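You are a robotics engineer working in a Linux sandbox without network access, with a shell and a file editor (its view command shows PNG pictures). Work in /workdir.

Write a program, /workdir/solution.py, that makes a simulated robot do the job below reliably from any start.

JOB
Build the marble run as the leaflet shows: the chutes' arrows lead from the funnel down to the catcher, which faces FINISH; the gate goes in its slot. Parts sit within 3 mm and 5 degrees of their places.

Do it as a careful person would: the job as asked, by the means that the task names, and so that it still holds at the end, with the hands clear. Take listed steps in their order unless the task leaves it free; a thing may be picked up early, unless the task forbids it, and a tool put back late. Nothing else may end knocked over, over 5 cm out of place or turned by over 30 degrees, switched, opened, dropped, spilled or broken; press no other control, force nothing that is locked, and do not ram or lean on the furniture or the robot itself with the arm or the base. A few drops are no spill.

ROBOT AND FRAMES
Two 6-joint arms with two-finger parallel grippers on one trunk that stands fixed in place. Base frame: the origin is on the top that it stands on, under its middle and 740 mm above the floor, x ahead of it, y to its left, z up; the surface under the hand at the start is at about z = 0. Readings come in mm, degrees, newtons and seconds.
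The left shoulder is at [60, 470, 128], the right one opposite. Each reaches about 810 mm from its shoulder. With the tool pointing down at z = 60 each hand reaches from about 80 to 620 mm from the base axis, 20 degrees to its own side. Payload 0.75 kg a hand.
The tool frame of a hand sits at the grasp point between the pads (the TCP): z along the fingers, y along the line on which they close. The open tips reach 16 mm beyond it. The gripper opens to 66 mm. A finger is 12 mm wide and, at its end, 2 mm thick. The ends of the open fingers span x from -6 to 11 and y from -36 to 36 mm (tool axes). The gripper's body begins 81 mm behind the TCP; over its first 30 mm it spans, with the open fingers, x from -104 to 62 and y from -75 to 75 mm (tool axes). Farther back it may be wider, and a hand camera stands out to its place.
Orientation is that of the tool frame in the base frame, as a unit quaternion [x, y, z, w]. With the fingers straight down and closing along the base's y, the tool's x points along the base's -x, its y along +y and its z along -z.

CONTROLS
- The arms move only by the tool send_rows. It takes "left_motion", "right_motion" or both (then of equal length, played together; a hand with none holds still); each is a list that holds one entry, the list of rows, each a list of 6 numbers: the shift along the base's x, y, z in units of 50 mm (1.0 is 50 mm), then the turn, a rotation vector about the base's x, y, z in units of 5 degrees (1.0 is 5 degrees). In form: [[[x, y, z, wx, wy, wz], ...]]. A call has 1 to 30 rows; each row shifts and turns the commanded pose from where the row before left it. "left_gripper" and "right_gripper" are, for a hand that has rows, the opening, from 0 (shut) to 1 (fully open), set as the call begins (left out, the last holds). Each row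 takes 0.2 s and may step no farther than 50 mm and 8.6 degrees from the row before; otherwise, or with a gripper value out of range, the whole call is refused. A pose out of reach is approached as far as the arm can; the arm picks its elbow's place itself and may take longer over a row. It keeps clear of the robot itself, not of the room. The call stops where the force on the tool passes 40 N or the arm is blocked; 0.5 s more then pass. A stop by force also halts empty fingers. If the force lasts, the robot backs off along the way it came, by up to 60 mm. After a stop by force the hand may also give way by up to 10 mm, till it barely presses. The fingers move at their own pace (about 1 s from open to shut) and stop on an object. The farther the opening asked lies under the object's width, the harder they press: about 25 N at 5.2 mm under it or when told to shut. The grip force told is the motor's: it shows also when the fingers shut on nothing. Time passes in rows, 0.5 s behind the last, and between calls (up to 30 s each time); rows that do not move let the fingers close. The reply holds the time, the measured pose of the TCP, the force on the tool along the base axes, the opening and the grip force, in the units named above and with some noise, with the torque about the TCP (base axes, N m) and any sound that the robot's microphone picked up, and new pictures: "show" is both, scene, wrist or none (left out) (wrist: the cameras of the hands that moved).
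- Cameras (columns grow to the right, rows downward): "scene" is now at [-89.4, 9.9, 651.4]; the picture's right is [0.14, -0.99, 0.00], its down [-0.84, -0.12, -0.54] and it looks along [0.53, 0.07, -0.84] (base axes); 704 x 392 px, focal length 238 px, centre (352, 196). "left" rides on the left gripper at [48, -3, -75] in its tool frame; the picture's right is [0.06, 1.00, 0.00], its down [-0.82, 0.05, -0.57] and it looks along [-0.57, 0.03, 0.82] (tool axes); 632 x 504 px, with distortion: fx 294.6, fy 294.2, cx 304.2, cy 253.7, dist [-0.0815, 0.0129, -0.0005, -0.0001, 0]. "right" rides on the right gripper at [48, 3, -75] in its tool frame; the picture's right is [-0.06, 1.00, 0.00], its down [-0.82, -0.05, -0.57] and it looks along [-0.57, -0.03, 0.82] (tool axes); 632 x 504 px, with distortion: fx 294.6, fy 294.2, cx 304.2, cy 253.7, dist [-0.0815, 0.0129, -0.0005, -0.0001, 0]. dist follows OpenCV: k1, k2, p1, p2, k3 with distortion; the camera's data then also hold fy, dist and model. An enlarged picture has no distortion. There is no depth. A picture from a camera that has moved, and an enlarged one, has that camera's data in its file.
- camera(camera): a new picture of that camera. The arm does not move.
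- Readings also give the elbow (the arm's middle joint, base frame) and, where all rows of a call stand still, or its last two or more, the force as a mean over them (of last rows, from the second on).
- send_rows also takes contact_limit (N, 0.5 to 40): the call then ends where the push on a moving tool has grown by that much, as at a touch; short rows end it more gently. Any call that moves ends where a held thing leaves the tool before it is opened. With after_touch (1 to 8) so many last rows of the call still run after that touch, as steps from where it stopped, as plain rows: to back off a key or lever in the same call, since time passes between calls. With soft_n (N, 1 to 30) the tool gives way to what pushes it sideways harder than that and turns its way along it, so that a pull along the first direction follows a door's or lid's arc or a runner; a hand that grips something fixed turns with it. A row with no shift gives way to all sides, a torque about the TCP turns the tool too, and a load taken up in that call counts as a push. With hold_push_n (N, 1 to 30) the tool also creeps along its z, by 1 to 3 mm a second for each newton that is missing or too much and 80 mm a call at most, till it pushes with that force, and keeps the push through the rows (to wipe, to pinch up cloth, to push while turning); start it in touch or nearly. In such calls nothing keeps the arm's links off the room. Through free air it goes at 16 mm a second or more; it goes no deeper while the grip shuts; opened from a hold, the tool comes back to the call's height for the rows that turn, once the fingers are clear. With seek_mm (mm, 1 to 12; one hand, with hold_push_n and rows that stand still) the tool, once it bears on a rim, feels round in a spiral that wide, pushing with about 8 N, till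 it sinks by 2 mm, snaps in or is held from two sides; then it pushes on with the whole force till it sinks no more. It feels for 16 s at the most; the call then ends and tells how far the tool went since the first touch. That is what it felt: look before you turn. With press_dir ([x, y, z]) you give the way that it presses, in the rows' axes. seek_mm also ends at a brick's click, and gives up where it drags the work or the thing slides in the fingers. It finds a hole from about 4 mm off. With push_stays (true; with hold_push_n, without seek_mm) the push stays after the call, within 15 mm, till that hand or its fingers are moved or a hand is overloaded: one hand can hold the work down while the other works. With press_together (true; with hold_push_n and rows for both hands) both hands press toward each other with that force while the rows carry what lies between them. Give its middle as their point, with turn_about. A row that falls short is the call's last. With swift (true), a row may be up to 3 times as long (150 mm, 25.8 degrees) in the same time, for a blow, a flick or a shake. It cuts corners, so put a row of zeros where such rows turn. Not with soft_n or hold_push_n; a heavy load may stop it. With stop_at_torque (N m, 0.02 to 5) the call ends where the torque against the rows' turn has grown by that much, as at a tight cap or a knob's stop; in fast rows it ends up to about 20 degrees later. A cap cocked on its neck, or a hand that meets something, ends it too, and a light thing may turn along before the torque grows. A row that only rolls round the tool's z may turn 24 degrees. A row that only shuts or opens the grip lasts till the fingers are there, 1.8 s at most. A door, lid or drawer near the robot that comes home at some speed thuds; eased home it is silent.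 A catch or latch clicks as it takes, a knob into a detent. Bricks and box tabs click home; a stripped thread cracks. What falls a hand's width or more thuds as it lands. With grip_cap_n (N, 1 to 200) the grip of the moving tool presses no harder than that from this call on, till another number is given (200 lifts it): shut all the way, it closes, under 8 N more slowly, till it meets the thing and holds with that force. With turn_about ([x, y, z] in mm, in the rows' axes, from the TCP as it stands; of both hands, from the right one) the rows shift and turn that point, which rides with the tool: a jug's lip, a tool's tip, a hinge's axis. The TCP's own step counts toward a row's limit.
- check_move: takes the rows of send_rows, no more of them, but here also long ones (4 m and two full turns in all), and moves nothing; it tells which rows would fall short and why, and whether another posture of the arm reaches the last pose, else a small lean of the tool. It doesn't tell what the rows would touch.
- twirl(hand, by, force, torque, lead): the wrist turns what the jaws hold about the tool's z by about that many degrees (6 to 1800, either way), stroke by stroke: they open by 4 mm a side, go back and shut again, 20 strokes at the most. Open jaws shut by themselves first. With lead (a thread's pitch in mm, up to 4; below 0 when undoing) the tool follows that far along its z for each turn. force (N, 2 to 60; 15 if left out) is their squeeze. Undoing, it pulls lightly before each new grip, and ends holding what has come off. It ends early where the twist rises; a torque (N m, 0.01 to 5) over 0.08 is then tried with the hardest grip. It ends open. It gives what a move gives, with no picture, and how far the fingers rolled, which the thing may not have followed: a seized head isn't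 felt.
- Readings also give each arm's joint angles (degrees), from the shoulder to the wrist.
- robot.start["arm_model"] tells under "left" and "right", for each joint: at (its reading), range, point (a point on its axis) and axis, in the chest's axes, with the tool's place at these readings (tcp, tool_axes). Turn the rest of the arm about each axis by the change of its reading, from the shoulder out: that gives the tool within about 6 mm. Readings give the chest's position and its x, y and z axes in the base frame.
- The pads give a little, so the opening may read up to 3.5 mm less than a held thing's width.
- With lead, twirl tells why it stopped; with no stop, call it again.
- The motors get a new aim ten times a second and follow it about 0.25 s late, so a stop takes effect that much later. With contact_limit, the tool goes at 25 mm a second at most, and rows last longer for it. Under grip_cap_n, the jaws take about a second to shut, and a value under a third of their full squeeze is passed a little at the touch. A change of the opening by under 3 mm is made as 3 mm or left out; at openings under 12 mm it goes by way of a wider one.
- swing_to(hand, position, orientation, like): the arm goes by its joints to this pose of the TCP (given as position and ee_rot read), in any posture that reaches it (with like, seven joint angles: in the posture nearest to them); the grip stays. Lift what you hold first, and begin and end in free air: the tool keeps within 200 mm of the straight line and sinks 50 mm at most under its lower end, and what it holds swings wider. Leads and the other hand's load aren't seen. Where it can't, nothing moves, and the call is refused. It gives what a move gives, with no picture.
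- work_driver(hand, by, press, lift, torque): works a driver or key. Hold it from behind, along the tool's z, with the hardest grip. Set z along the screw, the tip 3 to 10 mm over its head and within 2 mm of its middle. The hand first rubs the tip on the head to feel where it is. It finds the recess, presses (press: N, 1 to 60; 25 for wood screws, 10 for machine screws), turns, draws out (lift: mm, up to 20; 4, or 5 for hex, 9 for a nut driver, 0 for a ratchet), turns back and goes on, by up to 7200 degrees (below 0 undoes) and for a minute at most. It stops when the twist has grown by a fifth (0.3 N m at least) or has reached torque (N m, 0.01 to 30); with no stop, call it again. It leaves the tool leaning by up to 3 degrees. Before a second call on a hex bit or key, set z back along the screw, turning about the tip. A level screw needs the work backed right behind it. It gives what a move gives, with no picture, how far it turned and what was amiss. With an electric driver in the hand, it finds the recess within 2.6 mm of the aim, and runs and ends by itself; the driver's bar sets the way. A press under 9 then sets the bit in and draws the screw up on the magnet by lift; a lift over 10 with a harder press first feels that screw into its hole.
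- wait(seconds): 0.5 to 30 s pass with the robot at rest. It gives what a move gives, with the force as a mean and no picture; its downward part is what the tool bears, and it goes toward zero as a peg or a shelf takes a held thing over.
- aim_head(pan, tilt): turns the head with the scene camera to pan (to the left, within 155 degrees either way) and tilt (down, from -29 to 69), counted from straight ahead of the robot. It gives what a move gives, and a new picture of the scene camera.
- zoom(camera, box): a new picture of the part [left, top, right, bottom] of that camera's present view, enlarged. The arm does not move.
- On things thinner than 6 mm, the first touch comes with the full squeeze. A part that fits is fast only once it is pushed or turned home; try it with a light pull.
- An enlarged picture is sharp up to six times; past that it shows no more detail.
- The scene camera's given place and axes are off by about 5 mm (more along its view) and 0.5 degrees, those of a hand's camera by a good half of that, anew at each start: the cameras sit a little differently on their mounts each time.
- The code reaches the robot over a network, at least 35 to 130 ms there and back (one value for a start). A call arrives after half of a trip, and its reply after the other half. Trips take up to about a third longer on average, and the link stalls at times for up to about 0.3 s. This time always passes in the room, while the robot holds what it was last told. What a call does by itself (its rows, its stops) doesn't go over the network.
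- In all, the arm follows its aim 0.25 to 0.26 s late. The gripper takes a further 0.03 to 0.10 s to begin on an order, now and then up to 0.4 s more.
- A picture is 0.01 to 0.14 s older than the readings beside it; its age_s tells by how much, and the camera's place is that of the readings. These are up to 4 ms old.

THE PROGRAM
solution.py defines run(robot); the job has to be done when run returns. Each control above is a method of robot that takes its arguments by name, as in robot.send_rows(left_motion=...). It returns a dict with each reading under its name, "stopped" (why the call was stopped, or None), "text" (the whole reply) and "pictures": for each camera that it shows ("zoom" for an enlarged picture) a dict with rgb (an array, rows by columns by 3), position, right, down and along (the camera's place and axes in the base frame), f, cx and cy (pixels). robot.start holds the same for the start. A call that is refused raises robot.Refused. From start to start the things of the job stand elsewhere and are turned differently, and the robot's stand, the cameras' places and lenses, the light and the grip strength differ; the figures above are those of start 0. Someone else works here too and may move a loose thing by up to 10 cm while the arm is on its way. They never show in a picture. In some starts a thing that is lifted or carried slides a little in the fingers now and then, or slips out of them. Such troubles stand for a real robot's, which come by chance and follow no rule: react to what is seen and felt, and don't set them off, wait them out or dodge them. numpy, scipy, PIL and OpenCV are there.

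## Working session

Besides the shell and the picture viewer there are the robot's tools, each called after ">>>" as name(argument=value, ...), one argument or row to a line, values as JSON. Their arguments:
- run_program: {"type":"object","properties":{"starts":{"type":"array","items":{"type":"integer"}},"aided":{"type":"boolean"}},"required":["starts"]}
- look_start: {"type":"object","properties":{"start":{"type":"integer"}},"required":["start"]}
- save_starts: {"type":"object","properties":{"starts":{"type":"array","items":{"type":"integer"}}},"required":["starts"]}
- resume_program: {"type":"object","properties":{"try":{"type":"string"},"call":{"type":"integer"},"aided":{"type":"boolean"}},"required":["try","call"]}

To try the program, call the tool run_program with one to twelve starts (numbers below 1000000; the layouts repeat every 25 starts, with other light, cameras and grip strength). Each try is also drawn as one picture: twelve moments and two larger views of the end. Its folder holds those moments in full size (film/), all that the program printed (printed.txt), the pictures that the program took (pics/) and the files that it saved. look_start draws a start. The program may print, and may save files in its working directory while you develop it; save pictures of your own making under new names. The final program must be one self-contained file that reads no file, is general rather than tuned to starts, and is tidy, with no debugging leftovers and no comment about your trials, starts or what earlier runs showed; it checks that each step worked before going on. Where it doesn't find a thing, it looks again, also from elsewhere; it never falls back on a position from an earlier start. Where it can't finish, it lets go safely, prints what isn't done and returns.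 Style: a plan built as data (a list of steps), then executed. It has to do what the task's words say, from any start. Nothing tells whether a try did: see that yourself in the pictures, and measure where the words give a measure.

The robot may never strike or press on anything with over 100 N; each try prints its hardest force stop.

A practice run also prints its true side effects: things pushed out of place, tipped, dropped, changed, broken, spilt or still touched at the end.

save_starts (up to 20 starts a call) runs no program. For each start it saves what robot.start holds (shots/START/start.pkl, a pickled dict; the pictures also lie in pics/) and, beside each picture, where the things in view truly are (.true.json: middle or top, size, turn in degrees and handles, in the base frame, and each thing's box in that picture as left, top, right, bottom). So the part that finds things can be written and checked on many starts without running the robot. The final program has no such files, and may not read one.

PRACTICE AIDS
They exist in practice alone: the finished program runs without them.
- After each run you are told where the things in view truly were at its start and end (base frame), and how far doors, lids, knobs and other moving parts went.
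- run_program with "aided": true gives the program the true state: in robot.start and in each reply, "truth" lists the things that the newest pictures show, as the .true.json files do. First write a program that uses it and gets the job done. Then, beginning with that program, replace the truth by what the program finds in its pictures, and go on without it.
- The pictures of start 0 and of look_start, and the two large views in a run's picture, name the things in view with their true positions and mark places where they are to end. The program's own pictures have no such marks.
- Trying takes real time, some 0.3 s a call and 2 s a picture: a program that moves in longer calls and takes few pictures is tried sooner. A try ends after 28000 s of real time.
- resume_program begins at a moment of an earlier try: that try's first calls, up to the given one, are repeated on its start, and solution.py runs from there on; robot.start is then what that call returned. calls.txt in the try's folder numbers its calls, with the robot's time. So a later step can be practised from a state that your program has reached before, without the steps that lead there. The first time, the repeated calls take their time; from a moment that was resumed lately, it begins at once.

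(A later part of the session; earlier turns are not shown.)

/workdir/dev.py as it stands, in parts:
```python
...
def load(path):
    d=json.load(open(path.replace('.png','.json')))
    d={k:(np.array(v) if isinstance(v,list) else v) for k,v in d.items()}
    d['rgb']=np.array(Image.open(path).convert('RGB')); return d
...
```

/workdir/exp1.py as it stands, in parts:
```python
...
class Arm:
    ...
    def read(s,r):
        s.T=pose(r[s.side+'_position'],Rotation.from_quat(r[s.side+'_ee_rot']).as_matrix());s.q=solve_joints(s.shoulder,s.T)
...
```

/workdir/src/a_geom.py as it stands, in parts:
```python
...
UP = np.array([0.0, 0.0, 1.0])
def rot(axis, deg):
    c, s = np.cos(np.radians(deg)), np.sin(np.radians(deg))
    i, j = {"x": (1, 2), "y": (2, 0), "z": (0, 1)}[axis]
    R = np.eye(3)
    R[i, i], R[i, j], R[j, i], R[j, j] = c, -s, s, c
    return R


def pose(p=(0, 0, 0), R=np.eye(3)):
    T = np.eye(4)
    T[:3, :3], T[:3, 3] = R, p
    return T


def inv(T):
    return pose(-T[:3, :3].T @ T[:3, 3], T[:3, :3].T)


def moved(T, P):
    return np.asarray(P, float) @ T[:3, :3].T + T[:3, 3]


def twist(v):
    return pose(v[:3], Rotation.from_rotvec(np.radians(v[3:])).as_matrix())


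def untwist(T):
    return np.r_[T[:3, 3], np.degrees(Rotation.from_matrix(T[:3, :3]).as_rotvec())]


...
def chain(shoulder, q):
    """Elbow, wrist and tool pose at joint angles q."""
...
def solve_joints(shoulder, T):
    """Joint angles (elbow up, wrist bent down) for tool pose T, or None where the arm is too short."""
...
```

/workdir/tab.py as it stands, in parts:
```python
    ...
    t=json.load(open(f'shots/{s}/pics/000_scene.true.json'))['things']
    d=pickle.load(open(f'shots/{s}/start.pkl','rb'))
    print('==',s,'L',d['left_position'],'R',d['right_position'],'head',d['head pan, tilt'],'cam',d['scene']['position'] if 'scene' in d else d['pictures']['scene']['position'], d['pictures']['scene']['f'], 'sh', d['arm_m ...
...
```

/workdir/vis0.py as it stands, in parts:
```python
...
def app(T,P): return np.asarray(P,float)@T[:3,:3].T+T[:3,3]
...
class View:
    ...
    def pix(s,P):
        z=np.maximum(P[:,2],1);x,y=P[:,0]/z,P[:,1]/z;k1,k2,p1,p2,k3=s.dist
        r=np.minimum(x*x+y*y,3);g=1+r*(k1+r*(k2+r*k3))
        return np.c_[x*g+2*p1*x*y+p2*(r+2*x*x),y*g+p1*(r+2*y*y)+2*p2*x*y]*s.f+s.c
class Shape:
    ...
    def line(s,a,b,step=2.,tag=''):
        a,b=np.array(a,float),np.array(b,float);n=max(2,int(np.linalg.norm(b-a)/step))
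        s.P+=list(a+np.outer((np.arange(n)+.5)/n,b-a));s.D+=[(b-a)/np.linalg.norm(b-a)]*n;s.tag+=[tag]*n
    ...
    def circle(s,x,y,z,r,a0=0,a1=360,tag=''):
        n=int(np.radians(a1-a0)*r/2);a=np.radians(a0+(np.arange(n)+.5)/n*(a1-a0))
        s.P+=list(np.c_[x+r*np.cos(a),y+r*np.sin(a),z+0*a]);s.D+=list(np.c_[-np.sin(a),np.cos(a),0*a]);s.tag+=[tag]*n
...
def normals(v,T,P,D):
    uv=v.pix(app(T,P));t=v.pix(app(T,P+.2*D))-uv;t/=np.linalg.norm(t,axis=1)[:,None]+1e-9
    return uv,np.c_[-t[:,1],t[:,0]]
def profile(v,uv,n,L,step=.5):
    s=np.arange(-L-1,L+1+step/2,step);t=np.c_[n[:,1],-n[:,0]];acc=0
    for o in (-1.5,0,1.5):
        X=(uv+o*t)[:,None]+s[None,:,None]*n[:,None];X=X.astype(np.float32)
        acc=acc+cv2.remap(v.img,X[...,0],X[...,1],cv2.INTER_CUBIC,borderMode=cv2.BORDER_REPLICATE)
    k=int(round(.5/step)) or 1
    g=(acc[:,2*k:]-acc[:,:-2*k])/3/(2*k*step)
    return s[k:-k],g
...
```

View /workdir/pics/m1.png

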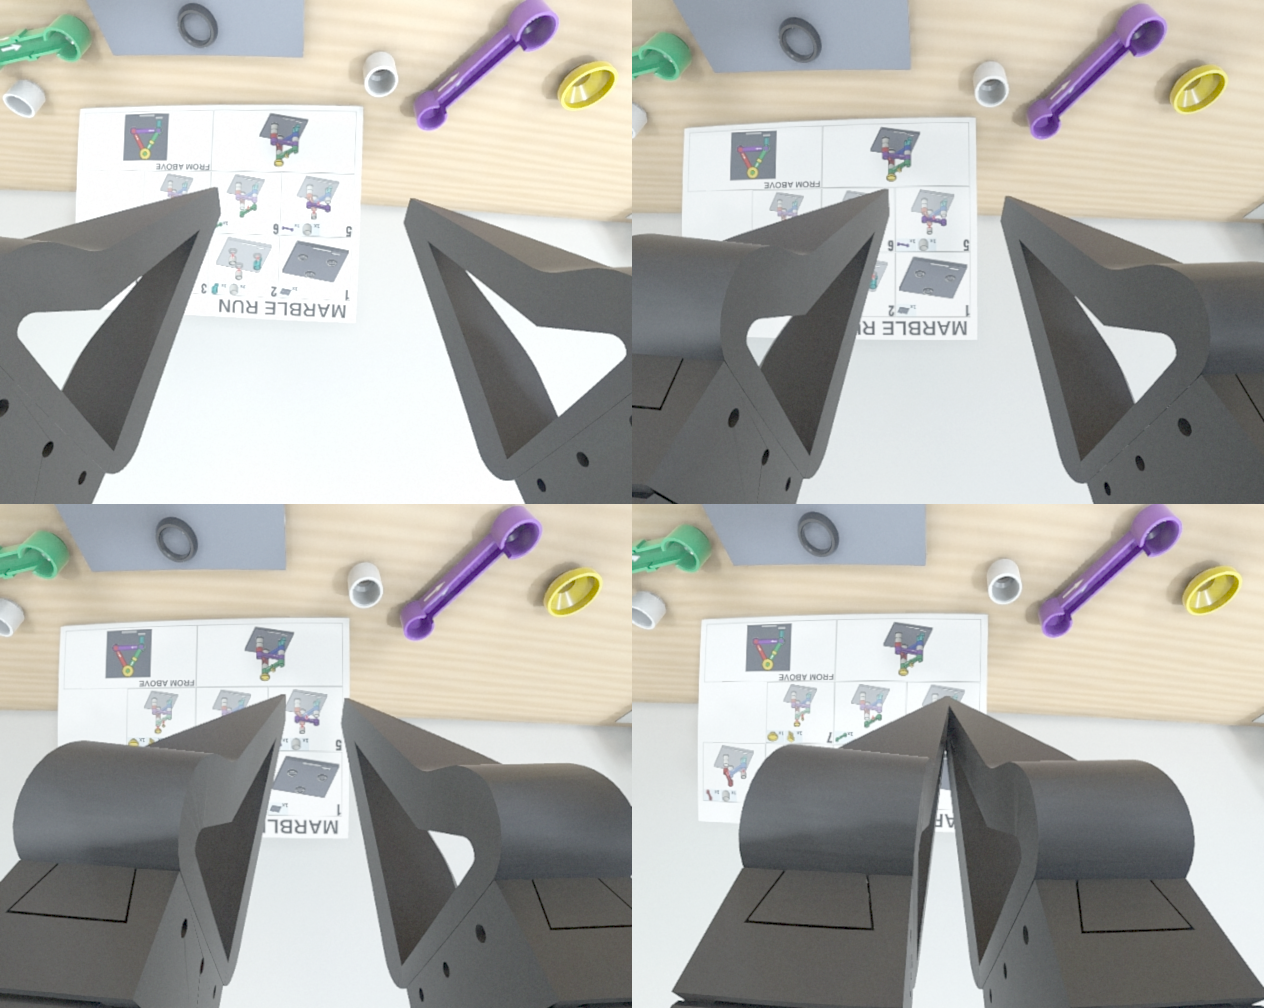

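```bash
cd /workdir; cat > t7.py <<'E'
import pickle
from vis0 import View
from PIL import Image
exec(open('src/a_geom.py').read())
np.set_printoptions(precision=1,suppress=True,linewidth=200)
M={(14,'left'):[-5.05,0.66,-2.37,0.06,0.07,0.13],(14,'right'):[3.9,1.42,-0.45,0.24,0.27,0.15],(4,'left'):[-1.14,2.21,5.85,0.07,0.09,0.03],(4,'right'):[2.38,-1.3,-0.58,0.04,-0.12,-0.07],(3,'left'):[1.14,-1.71,6.17,-0.24,-0.06,-0.11],(3,'right'):[-1.76,1.36,-3.73,-0.15,-0.11,0]}
rows=[]
for s in (14,4,3):
    L=pickle.load(open(f'runs/009_start{s}/log.pkl','rb'));row=[]
    for e in L:
        if e.get('tag')=='grip' and e['r'][e['side']+'_finger_gap']>60:
            h=e['side'];r=e['r'];v=View(r['pictures'][h]);X=inv(pose(r[h+'_position'],Rotation.from_quat(r[h+'_ee_rot']).as_matrix()))@v.T
            print(s,h,untwist(X),v.f,v.c,v.dist)
            for Xm in (X@twist(M[s,h]),):
              for sg in (-1,1):
                Z,Xx=np.meshgrid(np.arange(-65,30,1/4),np.arange(-40,45,1/4),indexing='ij')
                uv=v.pix(moved(inv(Xm),np.c_[Xx.ravel(),0*Z.ravel()+sg*33,Z.ravel()])).reshape(Z.shape+(2,)).astype(np.float32)
                im=cv2.remap((255*(v.rgb/255.)**.5).astype(np.uint8),uv[...,0],uv[...,1],cv2.INTER_CUBIC)
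                for k in range(-60,45,10):
                    im[np.abs(Z[:,0]-k)<.1,::3]=(255,0,0) if k else (0,255,0);im[::3,np.abs(Xx[0]-k)<.1]=(255,0,0) if k else (0,255,0)
                row.append(im)
    rows.append(np.hstack(row))
Image.fromarray(np.vstack(rows)).save('pics/m1.png')
E
python3 t7.py
```

```text
14 left [ 47.4  -3.7 -75.9 -28.1 -26.4  83.6] [294.6 294.2] [303.7 253.2] [-0.1  0.  -0.  -0.   0. ]
14 right [ 47.3   1.8 -74.3 -26.8 -28.7  90.2] [294.6 294.2] [303.7 253.2] [-0.1  0.  -0.  -0.   0. ]
4 left [ 47.9  -2.3 -76.1 -28.1 -26.6  83.6] [294.6 294.2] [303.7 253.2] [-0.1  0.  -0.  -0.   0. ]
4 right [ 48.7   3.  -75.  -26.9 -28.5  90.2] [294.6 294.2] [303.7 253.2] [-0.1  0.  -0.  -0.   0. ]
3 left [ 48.   -3.4 -76.2 -28.  -26.3  83.6] [294.6 294.2] [303.7 253.2] [-0.1  0.  -0.  -0.   0. ]
3 right [ 48.2   1.6 -74.8 -26.8 -28.5  90.2] [294.6 294.2] [303.7 253.2] [-0.1  0.  -0.  -0.   0. ]
```

View /workdir/pics/m1.png

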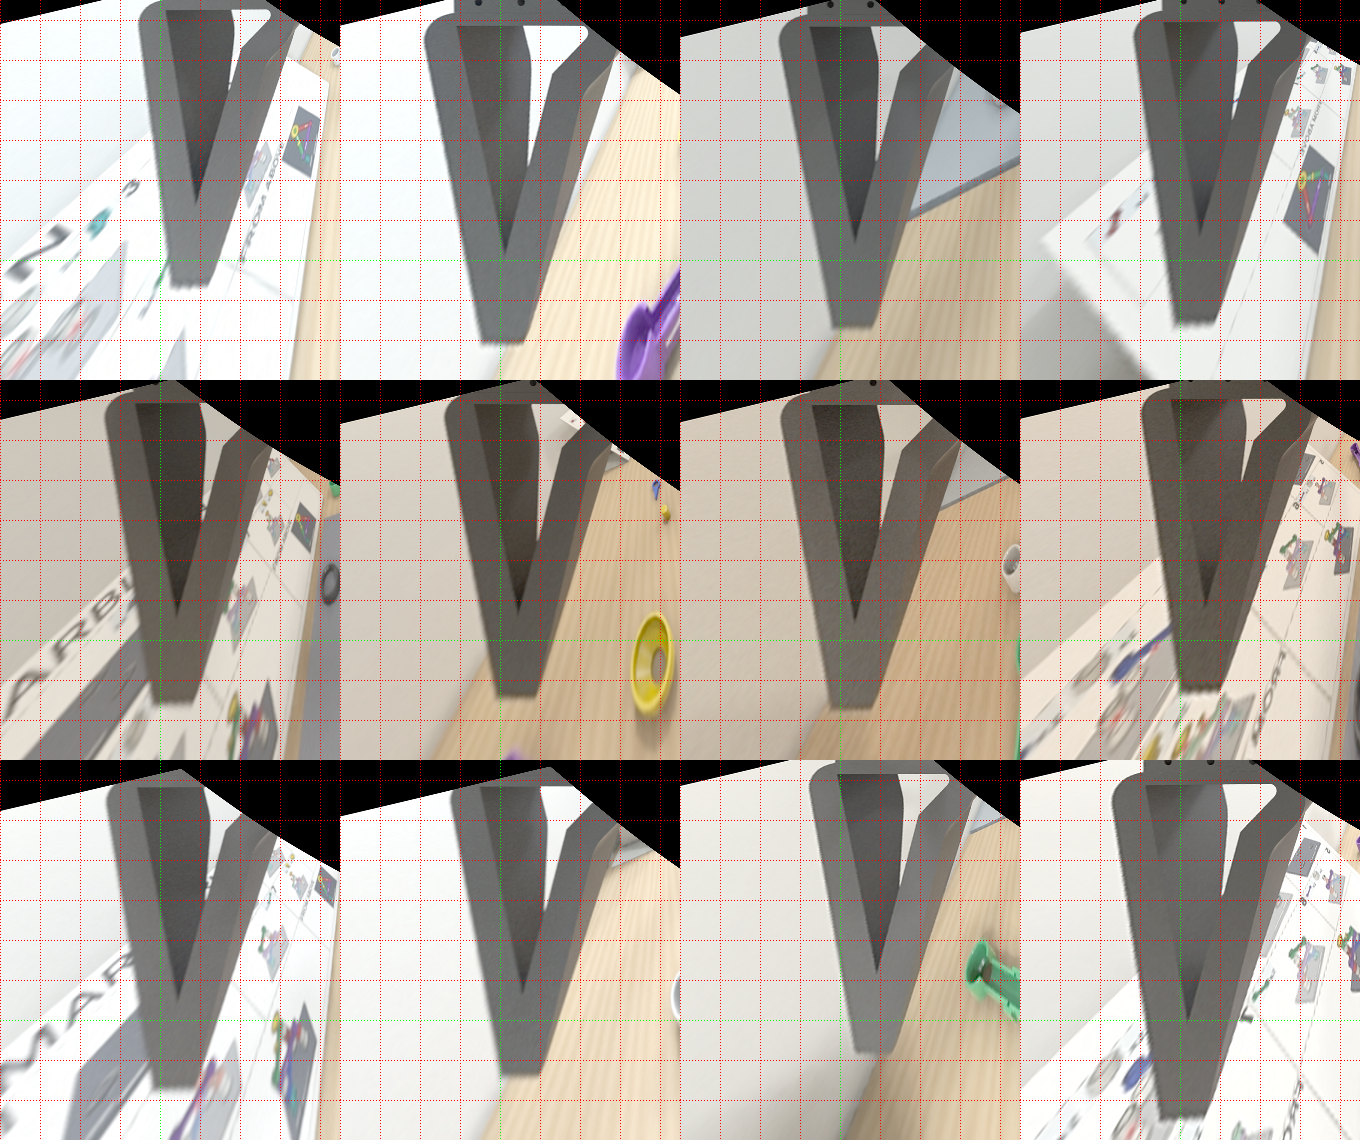

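```bash
cd /workdir; cat > t8.py <<'E'
import pickle
from geo import *
import geo
def fingers(gap,xb0=-1,xb1=-13,zt=16,xf0=9.,yo0=2.,xf1=22,yo1=25,yb1=0):
    s=Shape()
    for sg in (-1,1):
        g=gap/2
        s.line((xb0,sg*g,zt-1),(xb1,sg*(g+yb1),-48),1.53,'back');s.line((xb0+1,sg*g,zt),(xf0-1,sg*g,zt),.71,'tip')
        s.line((xf0,sg*(g+yo0),zt-1),(xf1,sg*(g+yo1),-22),1.57,'top')
    return s
data=[]
def add(r,h,key):
    v=View(r['pictures'][h]);X=inv(pose(r[h+'_position'],Rot.from_quat(r[h+'_ee_rot']).as_matrix()))@v.T;data.append([v,X,r[h+'_finger_gap'],key])
for s in (14,4,3):
    for e in pickle.load(open(f'runs/009_start{s}/log.pkl','rb')):
        if e.get('tag')=='grip' and e['r'][e['side']+'_finger_gap']>10: add(e['r'],e['side'],(s,e['side']))
for s in range(25):
    r=pickle.load(open(f'shots/{s}/start.pkl','rb'))
    if 'pictures' not in r: r['pictures']={h:r[h] for h in ('left','right')}
    for h in ('left','right'): add(r,h,(s,h))
keys=sorted({d[3] for d in data});x={k:np.zeros(6) for k in keys}
par=dict(xb0=-1,xb1=-13,zt=16,xf0=9.,yo0=2.,xf1=22,yo1=25,yb1=0);free=list(par)
def dark(v,uv,n,L):
    s,g=profile(v,uv,n,L);return s,g
sig=np.array([3,3,3,.3,.3,.3])
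for L in (25,20,15,10,6,4,3,2,2):
    N=6*len(keys)+len(free);H=np.zeros((N,N));b=np.zeros(N);G=[]
    for v,X,gap,k in data:
        T=inv(X@twist(x[k]));S=fingers(gap,**par);P,D=np.array(S.P),np.array(S.D);uv,n=normals(v,T,P,D)
        tag=np.array(S.tag);sgn=np.sign(P[:,1])
        inward=np.where((tag=='top')[:,None],[[0,1.]],np.c_[sgn,0*sgn]);n*=np.sign((n*inward).sum(1))[:,None]
        s,g=profile(v,uv,n,L);m=-g.mean(2)*np.exp(-.5*(s/L)**2)
        X_=(uv[:,None]+(s[None,:,None]+3)*n[:,None]).astype(np.float32);ins=cv2.remap(v.img,X_[...,0],X_[...,1],cv2.INTER_LINEAR).max(2)
        m=m*(ins<165);j=np.clip(m.argmax(1),1,len(s)-2);i=np.arange(len(j));a_,b_,c_=m[i,j-1],m[i,j],m[i,j+1]
        off=s[j]+.5*np.clip(.5*(a_-c_)/np.minimum(a_-2*b_+c_,-1e-6),-1,1)
        J=np.zeros((len(P),N));ki=keys.index(k)
        for i,e in enumerate(np.eye(6)): J[:,6*ki+i]=((v.pix(app(inv(X@twist(x[k]+e*.01)),P))-uv)*n).sum(1)/.01
        for i,f in enumerate(free):
            P2=np.array(fingers(gap,**{**par,f:par[f]+1e-4}).P)
            if len(P2)==len(P):J[:,6*len(keys)+i]=((v.pix(app(T,P2))-uv)*n).sum(1)/1e-4
        w=(b_>3)/(1+(off/max(.7,L/2.5))**2)**2*.2;H+=(J.T*w)@J;b+=(J.T*w)@off;G.append((abs(off)<1).mean())
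    for i,k in enumerate(keys): H[6*i:6*i+6,6*i:6*i+6]+=np.diag(1/sig**2);b[6*i:6*i+6]-=x[k]/sig**2
    H[-len(free):,-len(free):]+=np.eye(len(free))*.3
    d=np.linalg.solve(H,b)
    for i,k in enumerate(keys): x[k]=x[k]+d[6*i:6*i+6]
    for i,f in enumerate(free): par[f]+=d[6*len(keys)+i]
    print(L,round(np.mean(G),2),round(np.min(G),2),{k:round(float(v),2) for k,v in par.items()})
A=np.array([x[k] for k in keys]);print('mean',A.mean(0),'sd',A.std(0))
for k in [(s,h) for s in (14,4,3) for h in ('left','right')]:
    X=[d[1] for d in data if d[3]==k][0];print(k,x[k],untwist(X@twist(x[k])))
for h in ('left','right'):
    B=np.array([untwist([d[1] for d in data if d[3]==k][0]@twist(x[k])) for k in keys if k[1]==h]);print(h,B.mean(0),B.std(0))
E
python3 t8.py
```

```text
25 0.08 0.0 {'xb0': -0.53, 'xb1': -21.12, 'zt': 16.61, 'xf0': 9.58, 'yo0': 0.76, 'xf1': 18.77, 'yo1': 22.56, 'yb1': 5.05}
20 0.46 0.14 {'xb0': -0.78, 'xb1': -23.86, 'zt': 16.72, 'xf0': 9.35, 'yo0': 2.84, 'xf1': 17.27, 'yo1': 17.65, 'yb1': 6.45}
15 0.84 0.32 {'xb0': -0.97, 'xb1': -24.17, 'zt': 16.46, 'xf0': 9.08, 'yo0': 2.89, 'xf1': 16.7, 'yo1': 18.84, 'yb1': 6.53}
10 0.91 0.28 {'xb0': -1.02, 'xb1': -24.24, 'zt': 16.39, 'xf0': 9.05, 'yo0': 2.82, 'xf1': 16.58, 'yo1': 19.03, 'yb1': 6.53}
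6 0.92 0.34 {'xb0': -1.04, 'xb1': -24.27, 'zt': 16.36, 'xf0': 9.05, 'yo0': 2.75, 'xf1': 16.55, 'yo1': 19.03, 'yb1': 6.52}
4 0.94 0.34 {'xb0': -1.05, 'xb1': -24.25, 'zt': 16.34, 'xf0': 9.04, 'yo0': 2.76, 'xf1': 16.54, 'yo1': 19.01, 'yb1': 6.51}
3 0.94 0.35 {'xb0': -1.05, 'xb1': -24.24, 'zt': 16.33, 'xf0': 9.03, 'yo0': 2.81, 'xf1': 16.53, 'yo1': 19.04, 'yb1': 6.5}
2 0.96 0.39 {'xb0': -1.05, 'xb1': -24.22, 'zt': 16.32, 'xf0': 9.01, 'yo0': 2.87, 'xf1': 16.51, 'yo1': 19.08, 'yb1': 6.5}
2 0.95 0.38 {'xb0': -1.05, 'xb1': -24.21, 'zt': 16.31, 'xf0': 9.0, 'yo0': 2.91, 'xf1': 16.5, 'yo1': 19.11, 'yb1': 6.49}
mean [-0.5  -0.01 -0.   -0.    0.01 -0.03] sd [1.98 1.37 3.34 0.08 0.11 0.14]
(14, 'left') [-2.72 -0.66 -1.64  0.08  0.12  0.09] [ 48.73  -6.45 -77.05 -28.13 -26.36  83.7 ]
(14, 'right') [ 4.01  0.69 -0.65  0.18  0.09  0.12] [ 46.94   5.55 -75.12 -26.87 -28.34  90.21]
(4, 'left') [-1.54  1.09  6.6   0.12  0.09  0.21] [ 42.91  -3.62 -71.32 -28.13 -26.22  83.73]
(4, 'right') [ 1.31 -2.03 -0.32  0.09 -0.03 -0.18] [ 50.61   4.59 -74.39 -26.81 -28.51  89.99]
(3, 'left') [-0.12 -2.24  7.25 -0.01  0.16 -0.19] [ 45.33  -3.03 -69.25 -28.14 -26.27  83.41]
(3, 'right') [ 1.23  1.49 -3.   -0.13 -0.11 -0.02] [ 48.58   3.17 -77.67 -26.73 -28.7   90.16]
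left [ 47.26  -3.47 -74.72 -28.13 -26.36  83.55] [2.4  1.62 2.62 0.09 0.1  0.14]
right [ 48.     2.38 -75.72 -26.79 -28.62  90.21] [1.87 1.97 2.31 0.09 0.1  0.15]
```

```bash
cd /workdir
cat > src/c_vision.py <<'E'
# ---------------------------------------------------------------- pictures and model fitting

HUES = {"red": (350, 17), "yellow": (42, 64), "green": (115, 160), "teal": (162, 198), "blue": (212, 248),
        "purple": (252, 295)}
WOOD = np.array([200.0, 166.0, 122.0])


class View:
    """A picture with its camera; T is the camera's pose in the world."""

    def __init__(self, picture, gain=np.ones(3)):
        self.rgb, self.gain = np.asarray(picture["rgb"]), gain
        self.size = np.array(self.rgb.shape[1::-1])
        u, _, vt = np.linalg.svd(np.array([picture[k] for k in ("right", "down", "along")]).T)
        self.told = self.T = pose(picture["position"], u @ vt)
        self.f = np.array([picture["f"], picture.get("fy", picture["f"])])
        self.centre = np.array([picture["cx"], picture["cy"]]) - 0.5
        self.dist = np.array(picture.get("dist", np.zeros(5)), float)
        self.image = cv2.GaussianBlur(16 * np.sqrt(self.rgb.astype(np.float32) + 8), (0, 0), 0.7)
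        self.blockers = []
        self.cache = {}

    def pixels(self, P):
        x, y, z = moved(inv(self.T), P).T
        x, y = x / np.maximum(z, 1), y / np.maximum(z, 1)
        k1, k2, p1, p2, k3 = self.dist
        r = np.minimum(x * x + y * y, 3)
        g = 1 + r * (k1 + r * (k2 + r * k3))
        uv = np.c_[x * g + 2 * p1 * x * y + p2 * (r + 2 * x * x), y * g + p1 * (r + 2 * y * y) + 2 * p2 * x * y]
        return np.clip(uv * self.f + self.centre, -9999, 9999)

    def on_level(self, uv, z):
        """Where the rays through pixels uv meet the level z."""
        xy = ((np.reshape(uv, (-1, 1, 2)) - self.centre) / self.f).astype(float)
        rays = np.c_[cv2.undistortPoints(xy, np.eye(3), self.dist)[:, 0], np.ones(len(xy))] @ self.T[:3, :3].T
        return self.T[:3, 3] + rays * (z - self.T[2, 3]) / np.minimum(rays[:, 2:], -1e-3)

    def scale(self, p):
        """Pixels per mm at point p."""
        return self.f[0] / max(moved(inv(self.T), p)[2], 1)

    def sees(self, P, blockers=()):
        uv = self.pixels(P)
        seen = (uv > 3).all(1) & (uv < self.size - 4).all(1)
        for shape, T in [*self.blockers, *blockers]:
            seen[seen] = ~shape.hides(moved(inv(T), P[seen]), moved(inv(T), self.T[:3, 3]), 1.0)
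        return seen

    def mask(self, colour):
        if "hsv" not in self.cache:
            balanced = cv2.GaussianBlur(self.rgb, (0, 0), 0.8) * self.gain
            self.cache["hsv"] = cv2.cvtColor(balanced.astype(np.float32), cv2.COLOR_RGB2HSV).transpose(2, 0, 1)
        hue, saturation, value = self.cache["hsv"]
        if colour == "white":
            return (saturation < 0.2) & (value > 85)
        if colour == "wood":
            return (hue > 17) & (hue < 44) & (saturation > 0.22) & (saturation < 0.66) & (value > 45)
        low, high = HUES[colour]
        least = {"red": 0.55, "yellow": 0.56, "blue": 0.5}.get(colour, 0.35)
        return ((hue - low) % 360 < (high - low) % 360) & (saturation > least) & (value > 25)

    def distance_to(self, colour):
        if colour not in self.cache:
            self.cache[colour] = cv2.distanceTransform((~self.mask(colour)).astype(np.uint8), cv2.DIST_L2, 3)
        return self.cache[colour]

    def edge_distances(self):
        """For eight directions, each pixel's distance to the nearest edge that runs that way."""
        if "edges" not in self.cache:
            image = cv2.GaussianBlur(self.image, (0, 0), 0.7)
            gx, gy = cv2.Sobel(image, -1, 1, 0), cv2.Sobel(image, -1, 0, 1)
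            strongest = (gx * gx + gy * gy).argmax(2)[..., None]
            gx, gy = (np.take_along_axis(g, strongest, 2)[..., 0] for g in (gx, gy))
            edges = cv2.Canny((4 * gx).astype(np.int16), (4 * gy).astype(np.int16), 45, 90, L2gradient=True) > 0
            way = np.arctan2(gy, gx) * 8 / np.pi
            self.cache["edges"] = np.array([
                cv2.distanceTransform((~(edges & (abs((way - k + 4) % 8 - 4) < 1.1))).astype(np.uint8), cv2.DIST_L2, 3)
                for k in range(8)])
        return self.cache["edges"]

    def nearest_edges(self, uv, normals, reach):
        """Offset along the normals to the likeliest edge, and its strength."""
        s = np.arange(-reach - 1, reach + 1.25, 0.5)
        profile = 0
        for aside in (-1.5, 0, 1.5):
            at = ((uv + aside * normals[:, ::-1] * [1, -1])[:, None] + s[:, None] * normals[:, None]).astype(np.float32)
            profile = profile + cv2.remap(self.image, at[..., 0], at[..., 1], cv2.INTER_CUBIC,
                                          borderMode=cv2.BORDER_REPLICATE) / 3
        slope, s = np.linalg.norm(profile[:, 2:] - profile[:, :-2], axis=2), s[2:-2]
        before, here, after = slope[:, :-2], slope[:, 1:-1], slope[:, 2:]
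        merit = np.where((here >= before) & (here > after), np.sqrt(here) * np.exp(-(s / reach) ** 2), 0)
        best = np.arange(len(uv)), merit.argmax(1)
        bend = np.minimum(before[best] - 2 * here[best] + after[best], -1e-6)
        offset = s[best[1]] + np.clip(0.25 * (before[best] - after[best]) / bend, -0.5, 0.5)
        return offset, here[best] * (merit[best] > 0)


@dataclass
class Fit:
    T: np.ndarray
    match: float = 0.0
    count: int = 0
    information: np.ndarray = None


def outline(view, shape, T, blockers=()):
    """The edge points of a shape at pose T that the camera sees, with their directions, in the shape's frame."""
    P, D = shape.visible_edges(moved(inv(T), view.T[:3, 3]))
    seen = view.sees(moved(T, P), blockers)
    return P[seen], D[seen]


def linearised(view, T, P, D):
    """Pixels and edge normals of the points, and how the pixels change with a small move of the shape."""
    uv = view.pixels(moved(T, P))
    along = view.pixels(moved(T, P + 0.2 * D)) - uv
    normals = along[:, ::-1] * [-1, 1] / (np.linalg.norm(along, axis=1, keepdims=True) + 1e-9)
    steps = [view.pixels(moved(T, P + 0.01 * e)) for e in np.eye(3)]
    steps += [view.pixels(moved(T, P + np.radians(0.01) * np.cross(e, P))) for e in np.eye(3)]
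    return uv, normals, (np.stack(steps, 2) - uv[..., None]) / 0.01


def refine(view, shape, T, guess, spread, blockers=(), reaches=(4, 3, 2, 2)):
    """Pull the shape's edges onto the picture's; the pose is held to guess within spread."""
    prior = 1 / np.square(spread)
    for turn, reach in enumerate(reaches):
        if turn % 2 == 0:
            P, D = outline(view, shape, T, blockers)
        if len(P) < 12:
            return Fit(T)
        uv, normals, J = linearised(view, T, P, D)
        J = np.einsum("nij,ni->nj", J, normals)
        offset, strength = view.nearest_edges(uv, normals, reach)
        away, step = untwist(inv(guess) @ T), np.zeros(6)
        for tolerance in np.geomspace(0.7 * reach, 0.8, 5):
            weight = 0.5 * np.clip((strength - 1.5) / 5, 0, 1) / (1 + ((offset - J @ step) / tolerance) ** 2) ** 2
            information = (J.T * weight) @ J
            step = np.linalg.solve(information + np.diag(prior), (J.T * weight) @ offset - prior * away)
        T = T @ twist(step)
    matched = np.clip(strength - 1.5, 0, 1) * np.exp(-((offset - J @ step) / 1.1) ** 4)
    return Fit(T, matched.mean(), len(P), information)


def likeliest(view, shape, T, spread, blockers=(), colour=None, keep=1, tries=1500):
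    """Of many poses within spread of T, those whose outline lies best on edges: [(merit, pose)]."""
    P, D = outline(view, shape, T, blockers)
    if len(P) < 12:
        return []
    chosen = np.linspace(0, len(P) - 1, min(len(P), 140)).astype(int)
    uv, normals, J = linearised(view, T, P[chosen], D[chosen])
    ways = np.round(np.arctan2(normals[:, 1], normals[:, 0]) * 8 / np.pi).astype(int) % 8
    J = J.reshape(-1, 6).T
    rng = np.random.default_rng(0)
    spread = np.array(spread, float)
    tolerance = np.clip(0.35 * np.sqrt(np.mean(np.square(J.T * spread)) * 6), 2.5, 12)
    X = np.vstack([np.zeros(6), rng.normal(size=(tries, 6)) * spread])
    for shrink in (0.3, 0.15, 0.07, None):
        at = np.clip(np.rint(uv + (X @ J).reshape(len(X), -1, 2)), 0, view.size - 1).astype(int)
        merit = np.maximum(1 - view.edge_distances()[ways, at[..., 1], at[..., 0]] / tolerance, 0)
        if colour:
            merit = (merit + 0.4) / 1.4 * np.maximum(1 - view.distance_to(colour)[at[..., 1], at[..., 0]] / 10, 0.1)
        merit = merit.mean(1) - 0.002 * np.square(X / spread).sum(1)
        order, best = np.argsort(-merit)[:200], []
        while len(order) and len(best) < (8 if shrink else keep):
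            best.append(order[0])
            order = order[np.sqrt(np.square((X[order] - X[order[0]]) @ J).mean(1)) > 0.5 * tolerance]
        if shrink:
            X = np.vstack([X[best], np.repeat(X[best], 70, 0) + rng.normal(size=(70 * len(best), 6)) * spread * shrink])
            tolerance = max(0.6 * tolerance, 2.5)
    return [(merit[k], T @ twist(X[k])) for k in best]


def locate(view, shape, guess, spread, blockers=(), colour=None):
    """The best fit of a shape that lies within about spread (in its own frame) of guess."""
    starts = [guess] + [T for _, T in likeliest(view, shape, guess, spread, blockers, colour, keep=3)]
    fits = [refine(view, shape, T, guess, spread, blockers) for T in starts]
    most = max(max(fit.count for fit in fits), 1)
    return max(fits, key=lambda fit: fit.match * (fit.count / most) ** 0.5)


E
cat > src/b_shape0.py <<'E'
# ---------------------------------------------------------------- shapes

class Shape:
    """A rigid thing: points along its sharp edges, its round walls, and convex pieces that make up its bulk."""

    def __init__(self):
        self.edges, self.walls, self.pieces = np.zeros((0, 6)), [], []

    @staticmethod
    def along(a, b, step=2.03):
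        a, b = np.array(a, float), np.array(b, float)
        n = max(2, int(np.linalg.norm(b - a) / step))
        return np.c_[a + np.outer((np.arange(n) + 0.5) / n, b - a), np.tile((b - a) / np.linalg.norm(b - a), (n, 1))]

    def line(self, *corners, step=2.03):
        self.edges = np.vstack([self.edges] + [self.along(a, b, step) for a, b in zip(corners, corners[1:])])

    def ring(self, centre, radius, first=0, last=360):
        a = np.radians(np.linspace(first, last, int((last - first) * radius / 115), endpoint=False))
        out = np.c_[np.cos(a), np.sin(a), 0 * a]
        self.edges = np.vstack([self.edges, np.c_[centre + radius * out, np.cross(UP, out)]])

    def piece(self, corners):
        V = np.array(corners, float)
        planes = np.unique(np.round(ConvexHull(V).equations, 4), axis=0)
        self.pieces.append((planes, V, V.mean(0), np.linalg.norm(V - V.mean(0), axis=1).max()))

    def box(self, low, high):
        self.piece(list(itertools.product(*zip(low, high))))

    def round(self, xy, z0, r0, z1, r1, wall=True):
        a = np.arange(24) * np.pi / 12
        out = np.c_[np.cos(a), np.sin(a), 0 * a]
        self.piece(np.vstack([(*xy, z0) + r0 * out, (*xy, z1) + r1 * out]))
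        if wall:
            self.walls.append((np.array([*xy, z0]), r0, np.array([*xy, z1]), r1))

    def include(self, other, T):
        self.edges = np.vstack([self.edges, np.c_[moved(T, other.edges[:, :3]), other.edges[:, 3:] @ T[:3, :3].T]])
        self.walls += [(moved(T, a), ra, moved(T, b), rb) for a, ra, b, rb in other.walls]
        for planes, V, centre, radius in other.pieces:
            self.pieces.append((planes @ inv(T), moved(T, V), moved(T, centre), radius))

    def all_edges(self, eye):
        edges = [self.edges]
        for a, ra, b, rb in self.walls:
            length = np.linalg.norm(b - a)
            axis = (b - a) / length
            height = (eye - a) @ axis
            out = eye - a - height * axis
            cosine = (ra + (rb - ra) * height / length) / (np.linalg.norm(out) + 1e-9)
            if abs(cosine) < 0.98:
                out /= np.linalg.norm(out)
                for side in (-1, 1):
                    u = cosine * out + side * np.sqrt(1 - cosine**2) * np.cross(axis, out)
                    edges.append(self.along(a + ra * u, b + rb * u))
        return np.vstack(edges)

    def visible_edges(self, eye):
        edges = self.all_edges(eye)
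        edges = edges[~self.hides(edges[:, :3], eye, -0.25)]
        return edges[:, :3], edges[:, 3:]

    def hides(self, P, eye, margin):
        """Which of the points P have a piece, grown by margin, between them and the eye."""
        hidden, ray = np.zeros(len(P), bool), eye - P
        for planes, _, centre, radius in self.pieces:
            t = np.clip(((centre - P) * ray).sum(1) / (ray * ray).sum(1), 0, 1)
            near = np.flatnonzero(~hidden & (np.linalg.norm(P + t[:, None] * ray - centre, axis=1) < radius + 1))
            if len(near):
                slope = ray[near] @ planes[:, :3].T + 1e-12
                t = (margin - P[near] @ planes[:, :3].T - planes[:, 3]) / slope
                enter, leave = np.where(slope < 0, t, 0).max(1), np.where(slope > 0, t, 1).min(1)
                hidden[near] = np.maximum(enter, 0) < np.minimum(leave, 1)
        return hidden

    def clearance(self, balls, limit=40.0):
        """The least gap between the pieces and the balls (x, y, z, radius), up to limit."""
        least = limit
        for planes, _, centre, radius in self.pieces:
            near = balls[np.linalg.norm(balls[:, :3] - centre, axis=1) - balls[:, 3] < radius + limit]
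            if len(near):
                least = min(least, ((near[:, :3] @ planes[:, :3].T + planes[:, 3]).max(1) - near[:, 3]).min())
        return least

    def corners(self):
        return np.vstack([V for _, V, _, _ in self.pieces])


SOCKETS = {"A": (-29.6, 65.0), "B": (-29.6, -65.0), "C": (83.0, 0.0)}
PLATE, SOCKET_TOP = 21.3, 31.0


def make_board():
    s, w = Shape(), 114.6
    s.box((-w, -w, 0), (w, w, PLATE))
    s.line(*[(x * w, y * w, PLATE) for x, y in ((-1, -1), (1, -1), (1, 1), (-1, 1), (-1, -1))], step=3)
    for xy in SOCKETS.values():
        s.round(xy, PLATE, 22, SOCKET_TOP, 19, wall=False)
        for z, radius in ((PLATE, 22), (SOCKET_TOP, 19), (SOCKET_TOP, 16.3)):
            s.ring((*xy, z), radius)
    return s


def make_fingers(gap):
    """The fingers as the hand's camera sees them, in the tool frame."""
    s = Shape()
    for side in (-1, 1):
        def at(x, out, z):
            return x, side * (gap / 2 + out), z

        s.line(at(-1.05, 0, 15.3), at(-24.2, 6.5, -48), step=1.5)
        s.line(at(0, 0, 16.3), at(8, 0, 16.3), step=0.7)
        s.line(at(9, 2.9, 15.3), at(16.5, 19.1, -22), step=1.5)
        s.piece([at(-0.7, 0, 16.3), at(8.8, 0, 16.3), at(8.8, 2.4, 16.3), at(-28, 7.8, -60), at(22, 7, -60),
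                 at(23, 35, -58), at(-28, 35, -60)])
        s.piece([at(x, out, z) for x, z in ((33, -50), (30, -43), (23, -38), (0, -80), (33, -80)) for out in (6, 28)])
    return s


E
cat > lib.py <<'E'
import json,pickle,glob
from PIL import Image
for f in ('a_geom','b_shape0','c_vision'): exec(open(f'/workdir/src/{f}.py').read())
np.set_printoptions(precision=2,suppress=True,linewidth=200)
def load(path):
    d=json.load(open(path.replace('.png','.json')))
    d['rgb']=np.array(Image.open(path).convert('RGB')); return d
def draw(v,items,k=1,box=None,blockers=(),gamma=1):
    im=cv2.resize((255*(v.rgb/255.)**gamma).astype(np.uint8),None,fx=k,fy=k,interpolation=cv2.INTER_CUBIC).copy()
    for sh,T in items:
        P,D=outline(v,sh,T,blockers)
        if len(P)<1: continue
        uv,n,_=linearised(v,T,P,D);off,m=v.nearest_edges(uv,n,2)
        for p,g in zip(uv,(abs(off)<1.1)&(m>2)): cv2.circle(im,tuple(int(x) for x in np.round((p+.5)*k-.5)),1,(0,255,255) if g else (255,0,255),-1)
    if box is not None: im=im[max(0,int(box[1]*k)):int(box[3]*k),max(0,int(box[0]*k)):int(box[2]*k)]
    return im
def crop(v,sh,T,size=400,**kw):
    uv=v.pixels(moved(T,sh.corners()));c=(uv.min(0)+uv.max(0))/2;h=(uv.max(0)-uv.min(0)).max()/2*1.1+4;k=size/2/h
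    im=draw(v,[(sh,T)],k,**kw);return cv2.getRectSubPix(im,(size,size),tuple(c*k))
def sheet(ims,cols,out='pics/m1.png'):
    h=max(i.shape[0] for i in ims);w=max(i.shape[1] for i in ims);M=np.zeros((h*((len(ims)+cols-1)//cols),w*cols,3),np.uint8)
    for k,i in enumerate(ims): M[k//cols*h:k//cols*h+i.shape[0],k%cols*w:k%cols*w+i.shape[1]]=i
    Image.fromarray(M).save(out)
def toolpose(r,h): return pose(r[h+'_position'],Rotation.from_quat(r[h+'_ee_rot']).as_matrix())
E
cat > t9.py <<'E'
from lib import *
out=pickle.load(open('calobs.pkl','rb'));CAL={}
for s,obs in out.items():
  for side in ('left','right'):
    O=[o for o in obs if o['side']==side and o['score']>.75];sh=np.array([60,470 if side=='left' else -470,128.])
    X=inv(chain(sh,O[0]['q'])[2])@O[0]['camread']
    for o in O: o['W']=np.linalg.cholesky(np.linalg.inv(o['cov']*.3+np.diag([.3,.3,.3,.1,.1,.1])**2)).T
    sig=np.r_[[3]*6,[3]*3,[.4]*3,[3]*3,[.2]*2]
    def pred(x,q): return twist(np.r_[x[12:17],0])@chain(sh,q+x[:6])[2]@X@twist(x[6:12])
    x=least_squares(lambda x:np.concatenate([o['W']@untwist(inv(o['T'])@inv(pred(x,o['q']))@o['TB']) for o in O]+[x/sig]),np.zeros(17),loss='soft_l1',x_scale=sig).x
    CAL[s,side]=(sh,X,x)
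pickle.dump(CAL,open('cal.pkl','wb'))
E
python3 t9.py
cat > geo2.py <<'E'
from lib import *
CAL=pickle.load(open('cal.pkl','rb'))
def calview(path,s,side=None):
    v=View(load(path));side=side or ('left' if v.told[1,3]>50 else 'right');sh,X,x=CAL[s,side]
    q=solve_joints(sh,v.told@inv(X));v.T=twist(np.r_[x[12:17],0])@chain(sh,q+x[:6])[2]@X@twist(x[6:12]);return v
def geofit(build,par,free,views,Ts,ranges=(8,6,5,4,3,2,2),psig=2.,spread=(3,3,1.5,.4,.4,2)):
    par=dict(par);T0=list(Ts);Ts=list(Ts);nv=len(views)
    for L in ranges:
        S=build(**par);Sp=[build(**{**par,k:par[k]+1e-4}) for k in free];rows=[]
        for g,(v,T) in enumerate(zip(views,Ts)):
            eye=moved(inv(T),v.T[:3,3]);E=S.all_edges(eye);ok=~S.hides(E[:,:3],eye,-.25)&v.sees(moved(T,E[:,:3]))
            if ok.sum()<5: continue
            uv,n,J6=linearised(v,T,E[ok,:3],E[ok,3:]);off,m=v.nearest_edges(uv,n,L);J=np.zeros((len(uv),6*nv+len(free)))
            J[:,6*g:6*g+6]=np.einsum('nij,ni->nj',J6,n)
            for i,s2 in enumerate(Sp):
                E2=s2.all_edges(eye)
                if len(E2)==len(E): J[:,6*nv+i]=((v.pixels(moved(T,E2[ok,:3]))-uv)*n).sum(1)/1e-4
            rows.append((J,off,m))
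        J,off,m=(np.concatenate([r[i] for r in rows]) for i in range(3))
        w0=.5*np.clip((m-1.5)/5,0,1);dx=np.zeros(J.shape[1]);pr=np.r_[np.tile(1/np.square(spread),nv),[1/psig**2]*len(free)]
        away=np.concatenate([untwist(inv(a)@b) for a,b in zip(T0,Ts)]+[np.zeros(len(free))])
        for c in np.geomspace(.7*L,max(.8,L/4),5):
            w=w0/(1+((off-J@dx)/c)**2)**2;dx=np.linalg.solve((J.T*w)@J+np.diag(pr),(J.T*w)@off-pr*away)
        Ts=[T@twist(dx[6*g:6*g+6]) for g,T in enumerate(Ts)]
        for i,k in enumerate(free): par[k]+=dx[6*nv+i]
    print({k:round(float(par[k]),2) for k in free},'good',[round(float(((abs(o-Jv@dx)<1.2)&(mm>2)).mean()),2) for Jv,o,mm in rows])
    return par,Ts
def column(zb=8,ri=16.3,ro=19,rs=15):
    s=Shape();s.round((0,0),zb,ro,40,ro);s.round((0,0),1.5,rs,zb,rs);s.ring((0,0,40),ro);s.ring((0,0,40),ri);s.ring((0,0,zb),ro);return s
def funnel(ro=28.5,ri=25.5,z1=21,z0=8,r0=19,rs=15,rh=10):
    s=Shape();s.round((0,0),z1,ro,32,ro);s.round((0,0),z0,r0,z1,ro);s.round((0,0),1.5,rs,z0,rs);s.ring((0,0,32),ro);s.ring((0,0,32),ri);s.ring((0,0,z1),ro);s.ring((0,0,z0),r0);return s
def chute(ri=16.3,zb=8,hw=10.5,hi=8,h0=28,h1=21,b0=13,b1=7,ro=19,sx=0,sw=2,bx=6,bw=13,rs=15,green=True,a0=-37,a1=-21,a2=-11,aw=1.4,ah=3.6,fl=2.5):
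    s=Shape()
    for sg in (-1,1):
        x=65*sg;o=0 if sg<0 else 180
        s.round((x,0),zb,ro,40,ro);s.round((x,0),1.5,rs,zb,rs)
        s.ring((x,0,40),ro,o+30,o+333);s.ring((x,0,40),ri,o+34,o+330);s.ring((x,0,zb),ro,o+40,o+323)
    top=lambda x:h0+(h1-h0)*(x+46)/92;bot=lambda x:b0+(b1-b0)*(x+46)/92
    s.piece([(x,y,bot(x)+z) for x in (-49,49) for y in (-hw,hw) for z in (0,fl)])
    for sg in (-1,1):
        s.piece([(x,sg*y,z(x)) for x in (-49,49) for y in (hi,hw) for z in (top,bot)])
        for x0,x1 in (((-44,-9),(9,44)) if green else ((-44,44),)):
            s.line((x0,sg*hw,top(x0)),(x1,sg*hw,top(x1)));s.line((x0,sg*hi,top(x0)),(x1,sg*hi,top(x1)));s.line((x0,sg*hw,bot(x0)),(x1,sg*hw,bot(x1)))
        s.line(*[(x,sg*y,bot(x)+fl+.1) for x,y in ((a0,0),(a0,aw),(a1,aw),(a1,ah),(a2,0))],step=1.13)
        if green:
            z=top(sx)
            s.line(*[(sx+x,sg*y,top(sx+x)) for x,y in ((-bx,hw),(-bx,bw),(bx,bw),(bx,hw))],step=1.13)
            s.line(*[(sx+x,sg*y,top(sx+x)) for x,y in ((-sw,hi),(-sw,hw),(sw,hw),(sw,hi))],step=1.13)
    return s
E
cat > t10.py <<'E'
from geo2 import *
p=lambda i,k='zoom':f'runs/007_start14/pics/{i:03d}_{k}.png'
ims=[]
vs=[calview(p(i),14) for i in (14,15,16,20,25)];T=pose((387,-142,0),rot('z',98));S=chute()
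vs[4].blockers=[(column(),pose((296,-256,0)))]
ims+=[draw(v,[(S,T)],.8) for v in vs[2:]]
vs=[calview(p(i),14) for i in (33,38)];T=pose((402,541,0));ims+=[draw(v,[(funnel(),T)],.8) for v in vs]
ims+=[draw(calview(p(25),14),[(column(),pose((296,-256,0)))],.8)]
sheet(ims,3)
E
python3 t10.py
```

```text
(no output)
```

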